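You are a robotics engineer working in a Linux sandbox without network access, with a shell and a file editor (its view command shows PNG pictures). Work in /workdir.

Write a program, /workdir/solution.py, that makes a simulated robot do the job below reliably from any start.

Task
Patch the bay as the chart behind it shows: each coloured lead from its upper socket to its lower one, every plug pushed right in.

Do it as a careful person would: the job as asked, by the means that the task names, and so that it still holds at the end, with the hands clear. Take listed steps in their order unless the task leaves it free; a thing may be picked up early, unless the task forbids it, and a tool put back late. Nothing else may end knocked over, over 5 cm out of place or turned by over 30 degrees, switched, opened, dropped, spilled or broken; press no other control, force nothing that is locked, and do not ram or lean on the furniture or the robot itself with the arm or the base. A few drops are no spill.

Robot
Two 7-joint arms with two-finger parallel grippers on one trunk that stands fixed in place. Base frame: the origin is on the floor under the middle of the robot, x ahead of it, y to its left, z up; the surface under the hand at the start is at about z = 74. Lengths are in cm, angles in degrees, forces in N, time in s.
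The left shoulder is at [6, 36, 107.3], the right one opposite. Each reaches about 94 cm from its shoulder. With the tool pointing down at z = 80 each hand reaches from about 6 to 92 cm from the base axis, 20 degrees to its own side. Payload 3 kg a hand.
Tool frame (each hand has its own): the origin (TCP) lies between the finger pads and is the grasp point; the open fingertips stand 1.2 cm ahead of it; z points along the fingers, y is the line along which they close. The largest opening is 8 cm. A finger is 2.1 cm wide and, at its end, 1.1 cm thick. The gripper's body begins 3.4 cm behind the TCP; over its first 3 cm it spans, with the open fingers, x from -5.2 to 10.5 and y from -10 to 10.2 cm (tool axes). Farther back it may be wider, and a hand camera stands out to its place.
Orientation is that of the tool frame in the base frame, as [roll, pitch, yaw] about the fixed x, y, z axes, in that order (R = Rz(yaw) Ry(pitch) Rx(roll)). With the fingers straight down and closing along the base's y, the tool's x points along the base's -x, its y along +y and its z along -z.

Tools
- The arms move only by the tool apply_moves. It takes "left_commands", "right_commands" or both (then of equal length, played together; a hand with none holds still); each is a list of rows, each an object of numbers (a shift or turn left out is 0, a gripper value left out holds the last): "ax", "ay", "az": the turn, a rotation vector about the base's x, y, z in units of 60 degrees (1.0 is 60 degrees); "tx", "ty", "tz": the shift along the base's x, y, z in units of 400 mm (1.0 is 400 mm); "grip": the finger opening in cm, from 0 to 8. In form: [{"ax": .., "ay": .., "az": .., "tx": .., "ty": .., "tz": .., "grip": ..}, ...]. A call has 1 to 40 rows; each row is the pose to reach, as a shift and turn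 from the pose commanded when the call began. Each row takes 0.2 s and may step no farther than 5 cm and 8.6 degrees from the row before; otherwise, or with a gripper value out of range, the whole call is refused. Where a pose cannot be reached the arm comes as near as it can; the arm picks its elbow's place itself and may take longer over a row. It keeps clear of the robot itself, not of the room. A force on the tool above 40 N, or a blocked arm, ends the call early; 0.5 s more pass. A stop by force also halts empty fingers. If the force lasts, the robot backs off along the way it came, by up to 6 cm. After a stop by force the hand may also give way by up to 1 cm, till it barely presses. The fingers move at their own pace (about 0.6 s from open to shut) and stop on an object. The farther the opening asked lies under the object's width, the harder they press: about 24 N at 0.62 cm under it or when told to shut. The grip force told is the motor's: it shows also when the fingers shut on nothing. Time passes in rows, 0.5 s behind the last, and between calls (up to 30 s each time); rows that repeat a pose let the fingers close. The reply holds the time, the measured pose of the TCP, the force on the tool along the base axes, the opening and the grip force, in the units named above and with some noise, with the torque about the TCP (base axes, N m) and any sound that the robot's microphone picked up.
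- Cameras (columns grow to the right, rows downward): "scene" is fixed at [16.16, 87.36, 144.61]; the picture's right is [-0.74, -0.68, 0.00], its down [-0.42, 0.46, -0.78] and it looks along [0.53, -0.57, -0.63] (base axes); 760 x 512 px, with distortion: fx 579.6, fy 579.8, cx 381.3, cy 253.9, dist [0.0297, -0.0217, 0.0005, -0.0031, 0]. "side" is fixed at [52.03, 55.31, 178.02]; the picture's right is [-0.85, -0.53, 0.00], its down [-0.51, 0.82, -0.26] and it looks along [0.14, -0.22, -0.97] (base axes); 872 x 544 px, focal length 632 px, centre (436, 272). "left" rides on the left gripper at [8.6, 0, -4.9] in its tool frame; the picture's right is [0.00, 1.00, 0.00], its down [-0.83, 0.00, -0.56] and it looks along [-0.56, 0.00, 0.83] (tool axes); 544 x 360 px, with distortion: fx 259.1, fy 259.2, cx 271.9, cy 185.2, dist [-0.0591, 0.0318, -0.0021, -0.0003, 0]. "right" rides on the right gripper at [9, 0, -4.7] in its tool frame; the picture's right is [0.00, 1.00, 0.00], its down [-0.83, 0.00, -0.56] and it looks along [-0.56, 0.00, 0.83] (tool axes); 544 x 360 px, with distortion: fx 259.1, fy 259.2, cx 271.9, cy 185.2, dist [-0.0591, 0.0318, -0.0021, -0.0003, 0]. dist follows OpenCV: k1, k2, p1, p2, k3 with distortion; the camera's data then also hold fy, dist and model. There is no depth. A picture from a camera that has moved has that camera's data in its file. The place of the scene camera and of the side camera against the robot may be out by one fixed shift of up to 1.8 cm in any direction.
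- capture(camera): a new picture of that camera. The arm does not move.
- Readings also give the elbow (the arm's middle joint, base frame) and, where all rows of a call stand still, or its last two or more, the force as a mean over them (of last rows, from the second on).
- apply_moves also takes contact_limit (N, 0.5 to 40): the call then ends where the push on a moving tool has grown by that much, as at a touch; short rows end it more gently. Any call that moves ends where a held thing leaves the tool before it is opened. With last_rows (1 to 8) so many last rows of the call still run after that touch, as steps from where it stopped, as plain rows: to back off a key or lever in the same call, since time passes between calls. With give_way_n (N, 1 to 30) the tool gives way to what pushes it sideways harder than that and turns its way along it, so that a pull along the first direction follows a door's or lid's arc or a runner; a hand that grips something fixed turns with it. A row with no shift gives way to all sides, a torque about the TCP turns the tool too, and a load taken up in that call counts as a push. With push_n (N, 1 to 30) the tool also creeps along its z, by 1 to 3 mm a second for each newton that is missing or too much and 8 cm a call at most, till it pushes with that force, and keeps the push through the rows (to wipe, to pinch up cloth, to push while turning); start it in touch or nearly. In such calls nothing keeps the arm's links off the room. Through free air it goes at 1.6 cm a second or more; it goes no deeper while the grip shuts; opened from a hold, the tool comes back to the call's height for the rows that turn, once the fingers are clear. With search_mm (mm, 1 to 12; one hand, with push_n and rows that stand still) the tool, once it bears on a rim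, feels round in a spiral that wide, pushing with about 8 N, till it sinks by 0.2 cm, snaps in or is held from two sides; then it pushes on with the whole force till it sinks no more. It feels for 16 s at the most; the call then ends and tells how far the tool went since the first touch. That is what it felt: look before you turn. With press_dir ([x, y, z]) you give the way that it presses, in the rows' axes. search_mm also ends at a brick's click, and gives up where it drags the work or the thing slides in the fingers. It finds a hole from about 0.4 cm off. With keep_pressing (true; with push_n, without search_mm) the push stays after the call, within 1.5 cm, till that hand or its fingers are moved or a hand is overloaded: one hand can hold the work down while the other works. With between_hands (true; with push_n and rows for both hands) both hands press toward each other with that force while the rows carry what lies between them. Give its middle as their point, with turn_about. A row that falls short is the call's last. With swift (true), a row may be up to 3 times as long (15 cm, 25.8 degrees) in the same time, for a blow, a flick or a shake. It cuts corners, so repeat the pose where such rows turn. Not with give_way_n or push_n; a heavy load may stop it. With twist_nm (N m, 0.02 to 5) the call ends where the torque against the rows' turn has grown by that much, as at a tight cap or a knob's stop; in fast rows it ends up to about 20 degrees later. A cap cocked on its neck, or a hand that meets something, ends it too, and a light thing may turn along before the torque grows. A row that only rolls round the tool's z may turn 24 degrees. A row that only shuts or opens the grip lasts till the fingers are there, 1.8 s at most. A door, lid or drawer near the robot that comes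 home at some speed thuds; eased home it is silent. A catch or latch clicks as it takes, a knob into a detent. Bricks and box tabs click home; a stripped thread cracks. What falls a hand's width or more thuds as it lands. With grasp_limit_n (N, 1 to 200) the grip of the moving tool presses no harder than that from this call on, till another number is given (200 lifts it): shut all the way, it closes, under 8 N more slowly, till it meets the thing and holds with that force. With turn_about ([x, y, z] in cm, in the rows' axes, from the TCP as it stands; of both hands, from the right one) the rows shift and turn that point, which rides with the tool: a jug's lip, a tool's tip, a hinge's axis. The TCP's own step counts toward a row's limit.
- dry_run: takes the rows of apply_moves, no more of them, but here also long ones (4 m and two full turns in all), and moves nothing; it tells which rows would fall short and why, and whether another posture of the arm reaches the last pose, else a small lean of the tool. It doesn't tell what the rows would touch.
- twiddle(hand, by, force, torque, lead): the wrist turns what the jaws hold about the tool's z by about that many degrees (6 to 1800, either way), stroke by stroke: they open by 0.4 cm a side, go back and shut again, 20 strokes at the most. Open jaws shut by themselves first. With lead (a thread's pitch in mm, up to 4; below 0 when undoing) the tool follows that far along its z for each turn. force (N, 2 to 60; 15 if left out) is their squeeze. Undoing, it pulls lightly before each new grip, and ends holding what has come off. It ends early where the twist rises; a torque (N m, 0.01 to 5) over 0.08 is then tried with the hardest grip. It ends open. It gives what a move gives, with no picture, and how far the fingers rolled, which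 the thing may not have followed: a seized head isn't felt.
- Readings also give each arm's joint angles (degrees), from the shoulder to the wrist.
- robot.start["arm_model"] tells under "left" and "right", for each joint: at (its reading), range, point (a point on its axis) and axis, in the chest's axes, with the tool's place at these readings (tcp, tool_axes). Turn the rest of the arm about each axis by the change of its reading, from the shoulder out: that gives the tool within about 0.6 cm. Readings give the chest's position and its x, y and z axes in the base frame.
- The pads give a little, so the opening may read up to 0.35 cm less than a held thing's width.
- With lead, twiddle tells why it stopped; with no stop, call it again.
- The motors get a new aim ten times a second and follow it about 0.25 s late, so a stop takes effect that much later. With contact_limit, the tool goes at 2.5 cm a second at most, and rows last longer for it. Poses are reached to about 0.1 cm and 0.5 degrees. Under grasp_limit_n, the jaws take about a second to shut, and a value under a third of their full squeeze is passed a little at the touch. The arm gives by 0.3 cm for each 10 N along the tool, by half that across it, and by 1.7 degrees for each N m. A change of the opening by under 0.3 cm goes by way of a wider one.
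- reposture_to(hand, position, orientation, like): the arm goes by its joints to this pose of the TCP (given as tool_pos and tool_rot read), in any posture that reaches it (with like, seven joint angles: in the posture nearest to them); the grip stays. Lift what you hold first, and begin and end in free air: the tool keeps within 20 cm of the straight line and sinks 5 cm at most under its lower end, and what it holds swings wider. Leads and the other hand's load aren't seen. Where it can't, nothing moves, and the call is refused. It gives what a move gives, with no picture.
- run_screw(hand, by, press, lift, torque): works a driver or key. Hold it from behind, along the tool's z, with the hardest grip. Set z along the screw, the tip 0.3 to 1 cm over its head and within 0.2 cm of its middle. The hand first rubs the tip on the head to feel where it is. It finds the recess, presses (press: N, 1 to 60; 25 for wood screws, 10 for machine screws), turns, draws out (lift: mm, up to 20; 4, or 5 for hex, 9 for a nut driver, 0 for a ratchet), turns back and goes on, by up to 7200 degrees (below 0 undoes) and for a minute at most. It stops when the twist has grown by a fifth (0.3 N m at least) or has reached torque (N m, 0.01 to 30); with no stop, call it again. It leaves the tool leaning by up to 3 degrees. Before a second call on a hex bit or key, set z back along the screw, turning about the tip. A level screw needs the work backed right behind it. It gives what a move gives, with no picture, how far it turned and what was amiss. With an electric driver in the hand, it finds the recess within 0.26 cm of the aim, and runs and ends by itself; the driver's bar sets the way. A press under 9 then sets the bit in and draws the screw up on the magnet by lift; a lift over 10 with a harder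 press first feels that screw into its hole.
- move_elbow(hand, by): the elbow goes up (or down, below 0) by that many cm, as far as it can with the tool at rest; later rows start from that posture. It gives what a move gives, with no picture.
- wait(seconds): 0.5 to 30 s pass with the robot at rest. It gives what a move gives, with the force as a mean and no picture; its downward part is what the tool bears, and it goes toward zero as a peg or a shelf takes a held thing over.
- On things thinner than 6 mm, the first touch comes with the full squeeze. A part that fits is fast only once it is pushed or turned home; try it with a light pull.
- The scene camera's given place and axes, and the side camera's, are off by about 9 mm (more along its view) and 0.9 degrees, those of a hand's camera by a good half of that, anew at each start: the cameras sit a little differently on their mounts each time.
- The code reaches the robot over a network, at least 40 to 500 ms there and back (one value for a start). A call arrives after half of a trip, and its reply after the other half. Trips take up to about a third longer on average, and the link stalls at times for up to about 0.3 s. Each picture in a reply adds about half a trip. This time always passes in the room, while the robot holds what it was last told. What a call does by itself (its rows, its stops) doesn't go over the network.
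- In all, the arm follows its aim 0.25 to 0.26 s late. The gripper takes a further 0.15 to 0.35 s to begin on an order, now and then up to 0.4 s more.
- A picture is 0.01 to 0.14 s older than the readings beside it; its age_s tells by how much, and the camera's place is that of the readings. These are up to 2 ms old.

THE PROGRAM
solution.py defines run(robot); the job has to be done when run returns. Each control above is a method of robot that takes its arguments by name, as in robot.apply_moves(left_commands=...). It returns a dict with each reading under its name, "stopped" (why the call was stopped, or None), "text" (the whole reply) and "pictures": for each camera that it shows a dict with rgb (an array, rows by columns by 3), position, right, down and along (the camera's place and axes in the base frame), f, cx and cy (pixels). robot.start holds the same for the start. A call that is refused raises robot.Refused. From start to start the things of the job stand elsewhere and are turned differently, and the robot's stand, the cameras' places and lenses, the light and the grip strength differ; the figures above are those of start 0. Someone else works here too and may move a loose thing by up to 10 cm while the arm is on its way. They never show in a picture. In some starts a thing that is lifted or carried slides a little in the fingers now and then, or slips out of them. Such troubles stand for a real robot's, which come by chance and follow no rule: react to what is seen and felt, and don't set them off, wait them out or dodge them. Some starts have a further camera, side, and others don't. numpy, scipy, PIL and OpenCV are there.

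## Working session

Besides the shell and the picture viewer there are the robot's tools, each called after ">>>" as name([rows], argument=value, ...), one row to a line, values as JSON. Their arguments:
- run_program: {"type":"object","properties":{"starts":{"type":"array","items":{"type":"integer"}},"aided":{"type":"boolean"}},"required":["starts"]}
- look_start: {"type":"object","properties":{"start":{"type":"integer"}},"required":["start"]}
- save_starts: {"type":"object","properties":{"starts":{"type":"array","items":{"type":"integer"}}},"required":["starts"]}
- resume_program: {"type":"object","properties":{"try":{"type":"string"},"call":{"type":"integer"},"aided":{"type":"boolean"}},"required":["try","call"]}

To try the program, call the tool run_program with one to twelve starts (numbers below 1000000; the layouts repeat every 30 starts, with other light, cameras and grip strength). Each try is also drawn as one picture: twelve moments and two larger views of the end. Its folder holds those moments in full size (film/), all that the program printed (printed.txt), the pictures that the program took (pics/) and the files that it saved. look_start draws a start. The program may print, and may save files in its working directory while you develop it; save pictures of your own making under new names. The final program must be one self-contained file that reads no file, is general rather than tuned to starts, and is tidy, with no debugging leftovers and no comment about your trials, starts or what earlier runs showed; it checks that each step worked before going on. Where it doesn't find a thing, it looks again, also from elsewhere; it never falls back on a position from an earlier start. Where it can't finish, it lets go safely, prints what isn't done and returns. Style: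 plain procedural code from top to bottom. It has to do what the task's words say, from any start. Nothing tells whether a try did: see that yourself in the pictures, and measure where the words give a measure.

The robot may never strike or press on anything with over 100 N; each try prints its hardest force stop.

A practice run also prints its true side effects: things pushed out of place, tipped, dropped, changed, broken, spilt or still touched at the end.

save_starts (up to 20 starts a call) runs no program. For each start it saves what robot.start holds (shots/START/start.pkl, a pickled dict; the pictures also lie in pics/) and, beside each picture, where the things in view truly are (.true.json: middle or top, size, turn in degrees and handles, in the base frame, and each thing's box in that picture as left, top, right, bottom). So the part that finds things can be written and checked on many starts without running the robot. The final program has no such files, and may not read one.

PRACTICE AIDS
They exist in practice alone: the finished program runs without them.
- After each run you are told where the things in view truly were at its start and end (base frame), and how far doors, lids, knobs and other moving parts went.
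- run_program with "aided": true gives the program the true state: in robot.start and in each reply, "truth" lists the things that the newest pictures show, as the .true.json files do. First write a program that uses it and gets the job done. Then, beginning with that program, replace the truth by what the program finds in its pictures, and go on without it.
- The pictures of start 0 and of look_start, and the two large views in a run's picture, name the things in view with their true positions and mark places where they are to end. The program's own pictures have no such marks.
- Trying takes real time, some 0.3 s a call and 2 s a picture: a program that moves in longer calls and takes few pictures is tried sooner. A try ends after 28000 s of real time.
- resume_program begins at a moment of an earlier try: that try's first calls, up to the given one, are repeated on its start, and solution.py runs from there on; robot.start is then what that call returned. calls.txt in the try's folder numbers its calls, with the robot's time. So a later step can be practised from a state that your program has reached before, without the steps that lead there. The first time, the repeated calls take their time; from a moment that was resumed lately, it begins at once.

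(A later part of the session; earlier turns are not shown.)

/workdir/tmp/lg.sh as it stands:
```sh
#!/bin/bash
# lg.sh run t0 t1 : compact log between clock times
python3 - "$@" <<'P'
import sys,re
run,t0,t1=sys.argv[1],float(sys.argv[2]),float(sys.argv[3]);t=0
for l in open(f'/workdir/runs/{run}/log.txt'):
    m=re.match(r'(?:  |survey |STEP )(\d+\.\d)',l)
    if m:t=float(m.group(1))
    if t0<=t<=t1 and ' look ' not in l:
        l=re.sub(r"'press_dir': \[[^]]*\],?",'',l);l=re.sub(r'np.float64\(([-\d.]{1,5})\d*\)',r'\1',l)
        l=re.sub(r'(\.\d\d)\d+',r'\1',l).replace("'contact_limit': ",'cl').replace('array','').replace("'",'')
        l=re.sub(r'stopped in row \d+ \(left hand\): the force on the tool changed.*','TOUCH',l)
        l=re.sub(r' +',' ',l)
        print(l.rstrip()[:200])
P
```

```bash
cd /workdir; cat tmp/tm.py; python3 tmp/tm.py 2 019_start6:650:680 019_start20:620:650 019_start20:1100:1130 019_start6:1200:1230 2>&1 | tail -5
```

```text
# tm.py run t0 t1 [cols]: top maps of the saved surveys (x down = toward the bay, y right = left)
import sys;sys.path.insert(0,'/workdir/tmp')
from off import *
def draw(job,s=9,y0=-42,y1=42):
    im=np.full((36*s,(y1-y0)*s,3),50,np.uint8)
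    px=lambda p:(int((p[1]-y0)*s),int((p[0]+29)*s))
    g=np.stack(np.meshgrid(np.arange(im.shape[0])/s-29,np.arange(im.shape[1])/s+y0,indexing='ij'),-1);g=np.dstack([g,0*g[...,0]])
    im[on_map(job,job.table,g)]=80; im[on_map(job,job.blocked,g)]//=2
    cv2.rectangle(im,px((0,-17.8)),px((8,17.8)),(10,10,10),-1)
    pts=sorted([(p[2],l,p) for l,t in enumerate(job.traces) for p in t],key=lambda a:a[0])
    for z,l,p in pts: cv2.circle(im,px(p),int(1+(p[3]>0.3)*2+(z>2)),COL[l][::-1].tolist(),-1)
    for l,ps in enumerate(job.plugs):
        for p in ps: cv2.arrowedLine(im,px(p),px(p[:3]+4.3*direction(p[3])),(255,255,0),1)
    return im
if __name__=='__main__':
    ims=[]
    for spec in sys.argv[2:]:
        run,t0,t1=spec.split(':');t0,t1=float(t0),float(t1)
        J=sorted(glob.glob(f'/workdir/runs/{run}/job*.pkl'),key=lambda f:int(re.findall(r'job(\d+)',f)[0]))
        T=[float(l.split()[1]) for l in open(f'/workdir/runs/{run}/log.txt') if l.startswith('survey')]
        for t,j in zip(T,J[1:]):
            if t0<=t<=t1:
                job=SimpleNamespace(**pickle.load(open(j,'rb')));im=draw(job)
                cv2.putText(im,f'{run} {t}',(3,14),0,0.5,(0,255,255),1);ims.append(im)
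    cols=int(sys.argv[1])
    while len(ims)%cols: ims.append(ims[0]*0)
    cv2.imwrite('/workdir/tmp/v.png',np.vstack([np.hstack(ims[i:i+cols]) for i in range(0,len(ims),cols)]))
```

View /workdir/tmp/v.png

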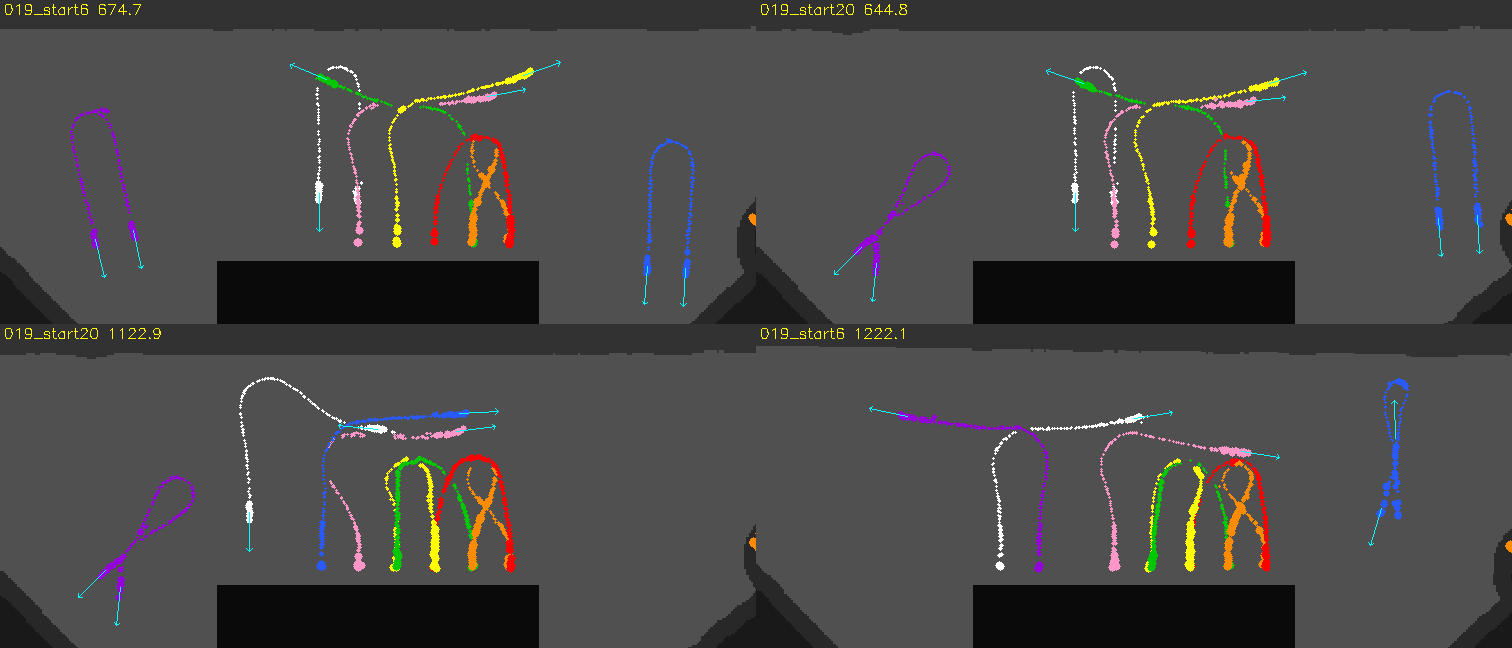

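```bash
cd /workdir; python3 tmp/tm.py 2 019_start6:1040:1145 019_start21:1530:1700 019_start15:1150:1155 019_start15:1210:1215 019_start15:1415:1420 2>&1 | tail -5; for a in "019_start6 1044 1140" "019_start21 1535 1695"; do bash tmp/lg.sh $a | grep -E "cable name|park|STEP|  ?cable" | cut -c1-200; done
```

```text
STEP 1044.7 socket 5 lead 4 half []
 cable namespace(cost=4.51, pose=([-9.3 , 30.46, 1.25, -0.96, 0. ]), opening=2, plug=([ 0.77, 30.29, 0.2 , -0.96, 0. ]), middle=([-9.3 , 30.46, 0.2 ]))
 close cable 0.97 [0. 0. 0.]
 park [ 0.77 30.29 0.2 -0.96 0. ] [-17.96 27.84 1.7 0.12 0.1 ]
STEP 1091.3 socket 5 lead 4 half []
 cable namespace(cost=4.10, pose=([-15.03, 29.51, 1.3 , 8.63, 0. ]), opening=2, plug=([-7.77, 30.62, 0.9 , 8.63, 0. ]), middle=([-15.03, 29.51, 0.9 ]))
 close cable 0.99 [-0. 0. 0.]
 park [-7.77 30.62 0.9 8.63 0. ] [-15.22 28.06 1.7 -0.17 0.2 ]
STEP 1535.4 socket 0 lead 1 half []
 cable namespace(cost=4.91, pose=([-12.19, -14.96, 1.44, -29.08, 12. ]), opening=2, plug=([ -3.15, -19.99, 0.21, -29.08, 0. ]), middle=([-12.19, -14.96, 0.21]))
 close cable 0.97 [0. 0. 0.]
 park [ -3.15 -19.99 0.21 -29.08 0. ] [-18.36 -22.13 1.89 0.33 11.7 ]
STEP 1587.9 socket 0 lead 1 half []
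 cable namespace(cost=4.09, pose=([-16.07, -21.99, 1.41, 17.43, 0. ]), opening=2, plug=([ -9.11, -19.8 , 1.01, 17.43, 0. ]), middle=([-16.07, -21.99, 1.01]))
 close cable 0.97 [-0. 0. 0.]
 park [ -9.11 -19.8 1.01 17.43 0. ] [-15.3 -21.95 1.7 0.23 -0.2 ]
STEP 1640.6 socket 0 lead 1 half []
 cable namespace(cost=3.48, pose=([-11.69, -23.2 , 1.26, -2.47, 0. ]), opening=2, plug=([ -8.48, -23.34, 0.86, -2.47, 0. ]), middle=([-11.69, -23.2 , 0.86]))
 close cable 0.97 [0. 0. 0.]
 park [ -8.48 -23.34 0.86 -2.47 0. ] [-11.22 -23.94 1.7 0.02 0. ]
```

View /workdir/tmp/v.png

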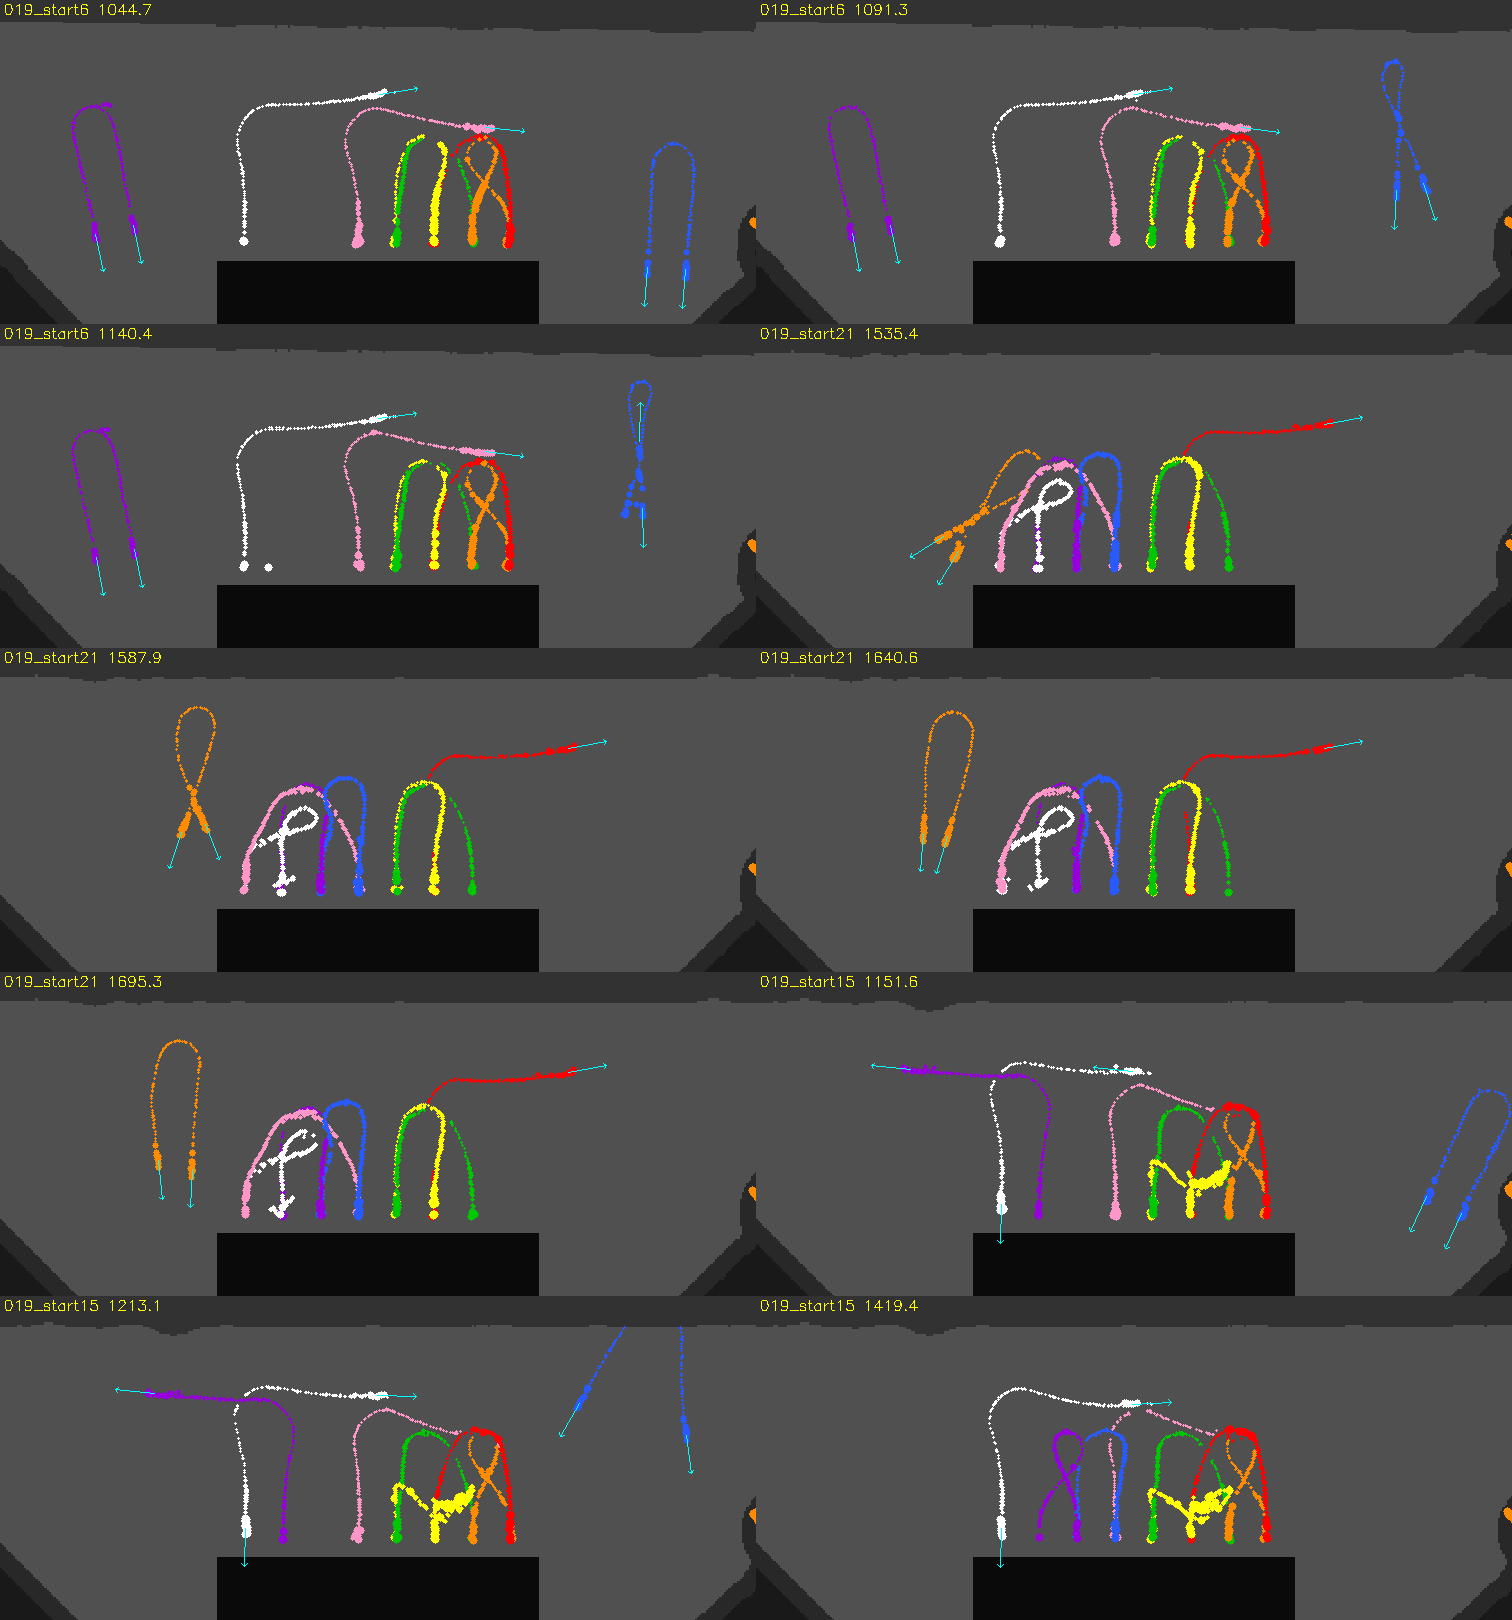

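```bash
cd /workdir; bash tmp/lg.sh 019_start6 340 425 | grep -v -E "hover|plug [0-9]|bay|withdraw" | cut -c1-190; echo; bash tmp/lg.sh 019_start15 1028 1060 | cut -c1-190; echo; bash tmp/lg.sh 019_start6 1008 1034 | cut -c1-190
```

```text
 343.0 move feel [-6.03 10.52 7.84 -0.28 7.8 ] [1.5, -0.3, 0.1] 1.28 21.9 {cl6}
 346.1 move feel [-4.43 10.39 7.71 0.12 7.9 ] [0.5, 0.7, 1.2] 1.28 21.6 {cl5} TOUCH
 direct [ 0.34 -0.11 -0.08 0.12 0.1 ]
 366.8 start_pin fill [-2.17 10.49 7.84 -0.42 6.3 ] [-7.6, -5.4, -9.3] 1.28 21.8 {search_mm: 8, push_n: 8, }
 pin [ 2.6 -0.01 0.05 -0.42 -1.5 ]
 369.2 set_grip fill [-2.17 10.49 7.82 -0.42 6.4 ] [-0.6, -0.1, 0.4] 2.18 0.1
 371.9 move feel [-5.56 10.93 8.54 0.31 28. ] [0.4, 0.2, 0.2] 2.18 0.1 {cl6}
 short of [-6.02 10.5 7.65 0. 27. ]
 373.2 set_grip push_home [-5.64 10.89 8.52 0.26 28. ] [-0.4, 0.4, 0.3] 0.76 0.1
 376.5 move feel [-4. 10.44 8.29 0.01 27.4 ] [-1.9, 0.5, 4.9] 0.79 1.0 {cl17} TOUCH
 home 9 -0.02 False False
 377.4 move push_home [-4.4 10.45 8.11 0.11 27.5 ] [1.1, -0.4, 3.3] 0.84 1.9
 379.5 move feel [-3.39 10.48 7.77 -0.09 26.7 ] [-7.6, -0.9, 7.0] 1.29 12.0 {cl24}
 home 9 -0.63 False False
 381.8 set_grip push_home [-3.41 10.45 7.82 -0.09 26.7 ] [-0.5, -0.5, 0.5] 2.19 0.1
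 383.8 move push_home [-5.32 10.73 7.53 -0.09 26.8 ] [0.1, -1.1, -0.2] 2.19 0.2
RESULT False
survey 397.7 unseen [] emptied set() [183, 169, 145, 170, 173, 149, 108, 148]
STEP 397.7 socket 9 lead 1 half [9]
 411.5 move feel [-6.59 10.64 15.94 -0.04 27.1 ] [-0.1, 0.0, 0.3] 2.22 0.1 {cl6}
 416.7 move feel [-6.34 10.46 7.7 0.22 26.8 ] [-0.1, -0.1, -0.6] 2.22 0.0 {cl6}
 417.5 move feel [-6.06 10.5 7.59 0.22 26.8 ] [-0.3, -0.2, 0.2] 2.22 0.1 {cl6}
 418.8 set_grip push_home [-6.07 10.51 7.59 0.2 27.1 ] [0.1, -0.5, 0.6] 0.82 0.0
 422.5 move feel [-4.1 10.43 7.58 -0.28 26.6 ] [-4.2, 0.5, 0.2] 0.82 0.0 {cl17} TOUCH
 home 9 0.08 True True
 424.0 move push_home [-5.39 10.46 7.71 -0.24 27.3 ] [-0.4, 0.6, 0.3] 2.15 0.1
RESULT True

 1029.0 move carry_lead [ -6.8 -14.55 10.68 -0.14 25.9 ] [-0.8, -0.3, -0.4] 1.2 45.2
 1032.4 move feel [ -6.71 -14.69 3.84 -0.1 26.2 ] [-0.5, 0.2, 0.5] 1.2 44.9 {cl6}
 1035.2 move feel [ -5.25 -14.74 3.75 -0.1 26.2 ] [-0.7, -0.4, -0.2] 1.2 44.8 {cl5} TOUCH
 direct [ 0.18 -0.04 -0.01 -0.1 0.02]
 1041.3 start_pin fill [ -4.17 -14.79 3.85 0.7 25.8 ] [-1.5, -0.2, 0.3] 1.2 44.6 {search_mm: 8, push_n: 8, } stopped in row 3 (left hand): it sank and bears again, or is held from two sides;
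 pin [ 1.26 -0.09 0.09 0.7 -0.38]
 1042.8 start_pin fill [ -4.09 -14.79 3.63 0.89 28.4 ] [-5.9, 1.3, 0.6] 1.2 44.9 {turn_about: [4.57, 0.09, -1.04], push_n: 8, }
 rock [ 1.34 -0.09 -0.13 0.89 2.22]
 1044.6 set_grip fill [ -4.09 -14.79 3.63 0.89 28.5 ] [0.4, 0.5, 0.3] 2.22 0.1
 1046.3 move feel [ -5.77 -14.68 3.37 -0.15 27.2 ] [0.6, 1.1, 0.8] 2.22 0.1 {cl6}
 1047.5 set_grip push_home [ -5.79 -14.68 3.45 -0.15 27.2 ] [-1.5, 0.3, 1.3] 0.84 1.1
 1050.2 move feel [ -4.64 -14.78 3.76 -0.25 26.7 ] [-1.8, 0.4, 4.7] 0.85 2.5 {cl17} TOUCH
 home 7 0.62 False False
 1051.1 move push_home [ -5.07 -14.73 3.6 -0.31 27.3 ] [1.3, -0.1, 4.3] 0.85 1.8
 1054.0 move feel [ -3.98 -14.75 3.82 -0. 26. ] [-1.9, -0.2, 7.0] 0.88 3.3 {cl24} TOUCH
 home 7 -0.04 False True
 1055.4 move push_home [ -5.54 -14.69 3.4 0.05 26.8 ] [-1.0, 0.3, -0.1] 2.18 0.0
RESULT True
 1057.9 move withdraw [ -9. -14.53 21.96 -0.05 26.7 ] [0.4, -0.1, 0.2] 2.18 0.1

 1009.5 move carry_lead [ -6.96 -14.67 10.94 -0.31 25.8 ] [-0.9, -0.3, 0.3] 1.28 22.0
 1013.2 move feel [ -7. -14.79 3.78 0.24 25.7 ] [-0.2, 0.0, -0.6] 1.28 22.3 {cl6}
 1017.6 move feel [ -4.04 -14.75 3.95 -0.29 26. ] [-3.8, 0.4, 0.8] 1.28 21.8 {cl5}
 direct [ 1.66 -0.05 0.07 -0.29 0.1 ]
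 pin [ 1.66 -0.05 0.07 -0.29 0.1 ]
 1019.5 set_grip fill [ -3.96 -14.84 3.93 -0.29 26. ] [0.3, -0.4, -0.6] 2.18 0.1
 1021.4 move feel [ -6.04 -14.55 3.46 0.11 26.9 ] [0.3, -0.4, -0.3] 2.18 0.1 {cl6}
 1022.5 set_grip push_home [ -6.04 -14.56 3.46 0.11 26.9 ] [-0.5, -1.3, -1.2] 0.76 0.1
 1025.2 move feel [ -5.02 -14.68 3.28 -0.1 26.9 ] [-0.1, -0.1, 0.7] 0.77 1.0 {cl17} TOUCH
 home 7 1.0 False False
 1026.0 move push_home [ -5.52 -14.61 3.45 -0.18 27.3 ] [-0.2, -0.4, -0.6] 0.76 0.3
 1029.3 move feel [ -3.73 -14.81 3.41 0.17 26.6 ] [-16.7, -1.0, 2.0] 0.83 0.9 {cl24} snap
 home 7 -0.29 True True
 1031.1 move push_home [ -4.99 -14.73 3.45 0.11 27. ] [0.6, -0.5, -0.4] 2.21 0.1
RESULT True
 1033.6 move withdraw [ -9.02 -14.79 22.2 0.11 27. ] [0.2, -0.1, -0.4] 2.21 0.0
```

```bash
cd /workdir; python3 - <<'P'
import re,glob
rows=[]
for f in sorted(glob.glob('runs/019_*/log.txt')):
    L=[re.sub(r' +',' ',l.strip()) for l in open(f)]
    for i,l in enumerate(L):
        if l.startswith('direct'):
            d=[float(x) for x in re.findall(r'-?\d+\.?\d*',l)]
            j=i+1
            while not L[j].startswith('pin'): j+=1
            p=[float(x) for x in re.findall(r'-?\d+\.?\d*',L[j])]
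            t0=float(L[i-1].split()[0]); t1=float(L[j-1].split()[0]) if j>i+1 else t0
            force=re.findall(r'\[([^]]*)\]',L[i-1])[1]
            rows.append((d[0],d[1],d[2],p[0],p[1],p[2],round(t1-t0,1),force,f[9:-8]))
rows.sort()
import numpy as np
print(len(rows),np.histogram([r[0] for r in rows],[-1,0,.2,.4,.6,.8,1,1.2,1.3,1.5,2]))
for r in rows[:48]: print(*r)
P
```

```text
185 (array([ 2, 13, 16,  1,  1,  7, 10, 32, 55, 48]), array([-1. ,  0. ,  0.2,  0.4,  0.6,  0.8,  1. ,  1.2,  1.3,  1.5,  2. ]))
-0.04 0.01 -0.03 0.96 -0.02 -0.33 4.8 -1.9, 0.7, -1.6 start2
-0.04 0.02 -0.08 1.33 -0.08 -0.33 4.9 -1.7, 0.1, -1.1 start7
0.0 -0.08 -0.04 1.82 0.04 -0.12 4.8 -0.7, -0.2, -1.8 start26
0.02 -0.11 0.01 0.26 0.35 0.43 17.3 -0.8, -0.1, -0.4 start26
0.03 0.07 0.11 0.61 0.41 -0.4 17.3 -1.5, 0.5, -0.6 start1
0.03 0.11 -0.16 1.19 -0.01 -0.1 3.5 -0.3, -0.9, 0.1 start6
0.05 0.01 -0.08 0.72 0.24 -0.73 17.6 0.0, -0.4, -0.7 start21
0.06 0.01 -0.04 1.66 -0.05 0.07 4.0 -0.9, -0.8, 0.1 start4
0.12 -0.0 0.2 0.67 0.53 0.09 17.3 -1.6, 0.5, 0.1 start20
0.12 0.03 0.04 1.4 0.01 0.13 4.1 -0.7, -0.9, 0.6 start19
0.13 0.0 -0.07 1.93 0.15 0.11 12.4 -1.2, 0.9, 1.7 start3
0.14 -0.0 0.04 1.2 0.09 -0.3 7.3 -0.8, 0.2, 0.1 start21
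0.18 -0.04 -0.01 1.26 -0.09 0.09 6.1 -0.7, -0.4, -0.2 start15
0.19 -0.07 0.08 1.13 -0.02 0.3 4.1 0.3, 0.4, 0.6 start4
0.19 -0.03 0.01 1.29 -0.01 0.22 4.0 -1.5, 0.5, -0.7 start19
0.2 -0.02 -0.07 1.25 0.09 -0.37 7.6 -1.8, 0.0, -0.7 start5
0.22 -0.01 0.03 2.04 0.0 0.22 4.8 0.2, -0.5, 0.1 start5
0.23 -0.03 -0.06 1.12 -0.06 0.16 4.4 -1.2, -0.4, 0.0 start6
0.23 -0.0 -0.07 1.2 -0.04 0.16 3.9 -2.8, -0.3, 0.5 start6
0.24 0.0 -0.11 1.57 0.14 -0.15 4.1 -1.5, 0.6, -1.6 start3
0.25 0.05 -0.05 0.65 -0.16 -0.59 17.3 0.2, 0.6, 0.1 start4
0.27 0.06 0.04 1.2 0.03 0.14 2.9 -1.7, 0.0, 0.4 start20
0.28 -0.01 -0.16 1.97 -0.03 -0.11 4.4 -1.3, 1.2, -1.5 start2
0.29 0.03 0.06 2.05 0.06 0.06 4.9 -1.4, 0.4, -0.1 start19
0.3 -0.06 -0.08 2.08 0.05 0.23 5.6 -0.8, -0.9, -0.4 start21
0.3 -0.0 0.02 1.26 -0.06 0.39 5.6 -1.1, -0.5, -0.2 start7
0.31 0.01 -0.01 1.96 0.04 0.01 4.2 -0.5, -0.1, 0.3 start20
0.32 -0.0 -0.07 2.08 0.03 -0.24 5.4 -1.0, 0.5, -0.2 start21
0.32 0.03 0.01 1.85 -0.01 -0.01 4.7 0.5, 0.4, -0.4 start19
0.34 -0.11 -0.08 2.6 -0.01 0.05 20.7 0.5, 0.7, 1.2 start6
0.35 0.0 0.11 1.76 0.07 0.07 7.0 -0.1, 0.1, 1.5 start1
0.58 0.03 -0.14 1.71 0.07 -0.07 9.2 1.5, 1.0, -3.1 start21
0.73 -0.04 -0.0 1.6 0.11 0.16 5.9 1.0, -0.1, 1.3 start1
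0.88 0.08 -0.17 1.68 0.07 -0.12 3.2 0.4, -0.7, -3.0 start1
0.89 0.02 0.04 1.76 -0.04 0.16 3.2 1.0, -1.2, 2.3 start5
0.91 -0.01 -0.02 2.3 0.0 0.03 19.2 -0.1, 0.1, 2.4 start15
0.93 -0.01 -0.07 2.21 -0.06 -0.04 15.2 1.2, -2.2, -2.8 start2
0.96 0.06 0.02 1.93 0.23 -0.04 18.2 2.6, 1.5, 0.1 start3
0.98 0.1 -0.19 1.66 0.1 -0.14 6.6 1.9, 1.4, -2.7 start3
0.99 -0.02 -0.17 1.76 -0.04 -0.15 3.3 1.2, -1.0, -2.5 start2
1.08 -0.02 0.05 1.75 0.02 0.09 3.6 1.4, -0.7, 0.4 start21
1.11 -0.04 -0.03 2.41 -0.03 0.0 18.9 1.0, -1.1, -4.3 start6
1.12 -0.13 0.02 1.72 -0.16 0.02 2.5 1.2, -0.5, -0.4 start6
1.12 0.01 0.03 1.91 -0.1 0.07 11.5 1.7, -1.1, 0.1 start19
1.17 0.04 -0.13 1.85 0.02 -0.04 3.8 1.2, 0.0, -0.5 start5
1.17 0.11 -0.01 1.85 0.19 0.03 3.3 1.8, 1.7, -0.4 start21
1.18 -0.03 -0.02 1.84 0.02 0.01 2.5 -0.2, 0.8, -0.2 start2
1.18 -0.01 -0.01 1.87 -0.01 0.06 2.7 0.3, 1.0, -1.5 start1
```

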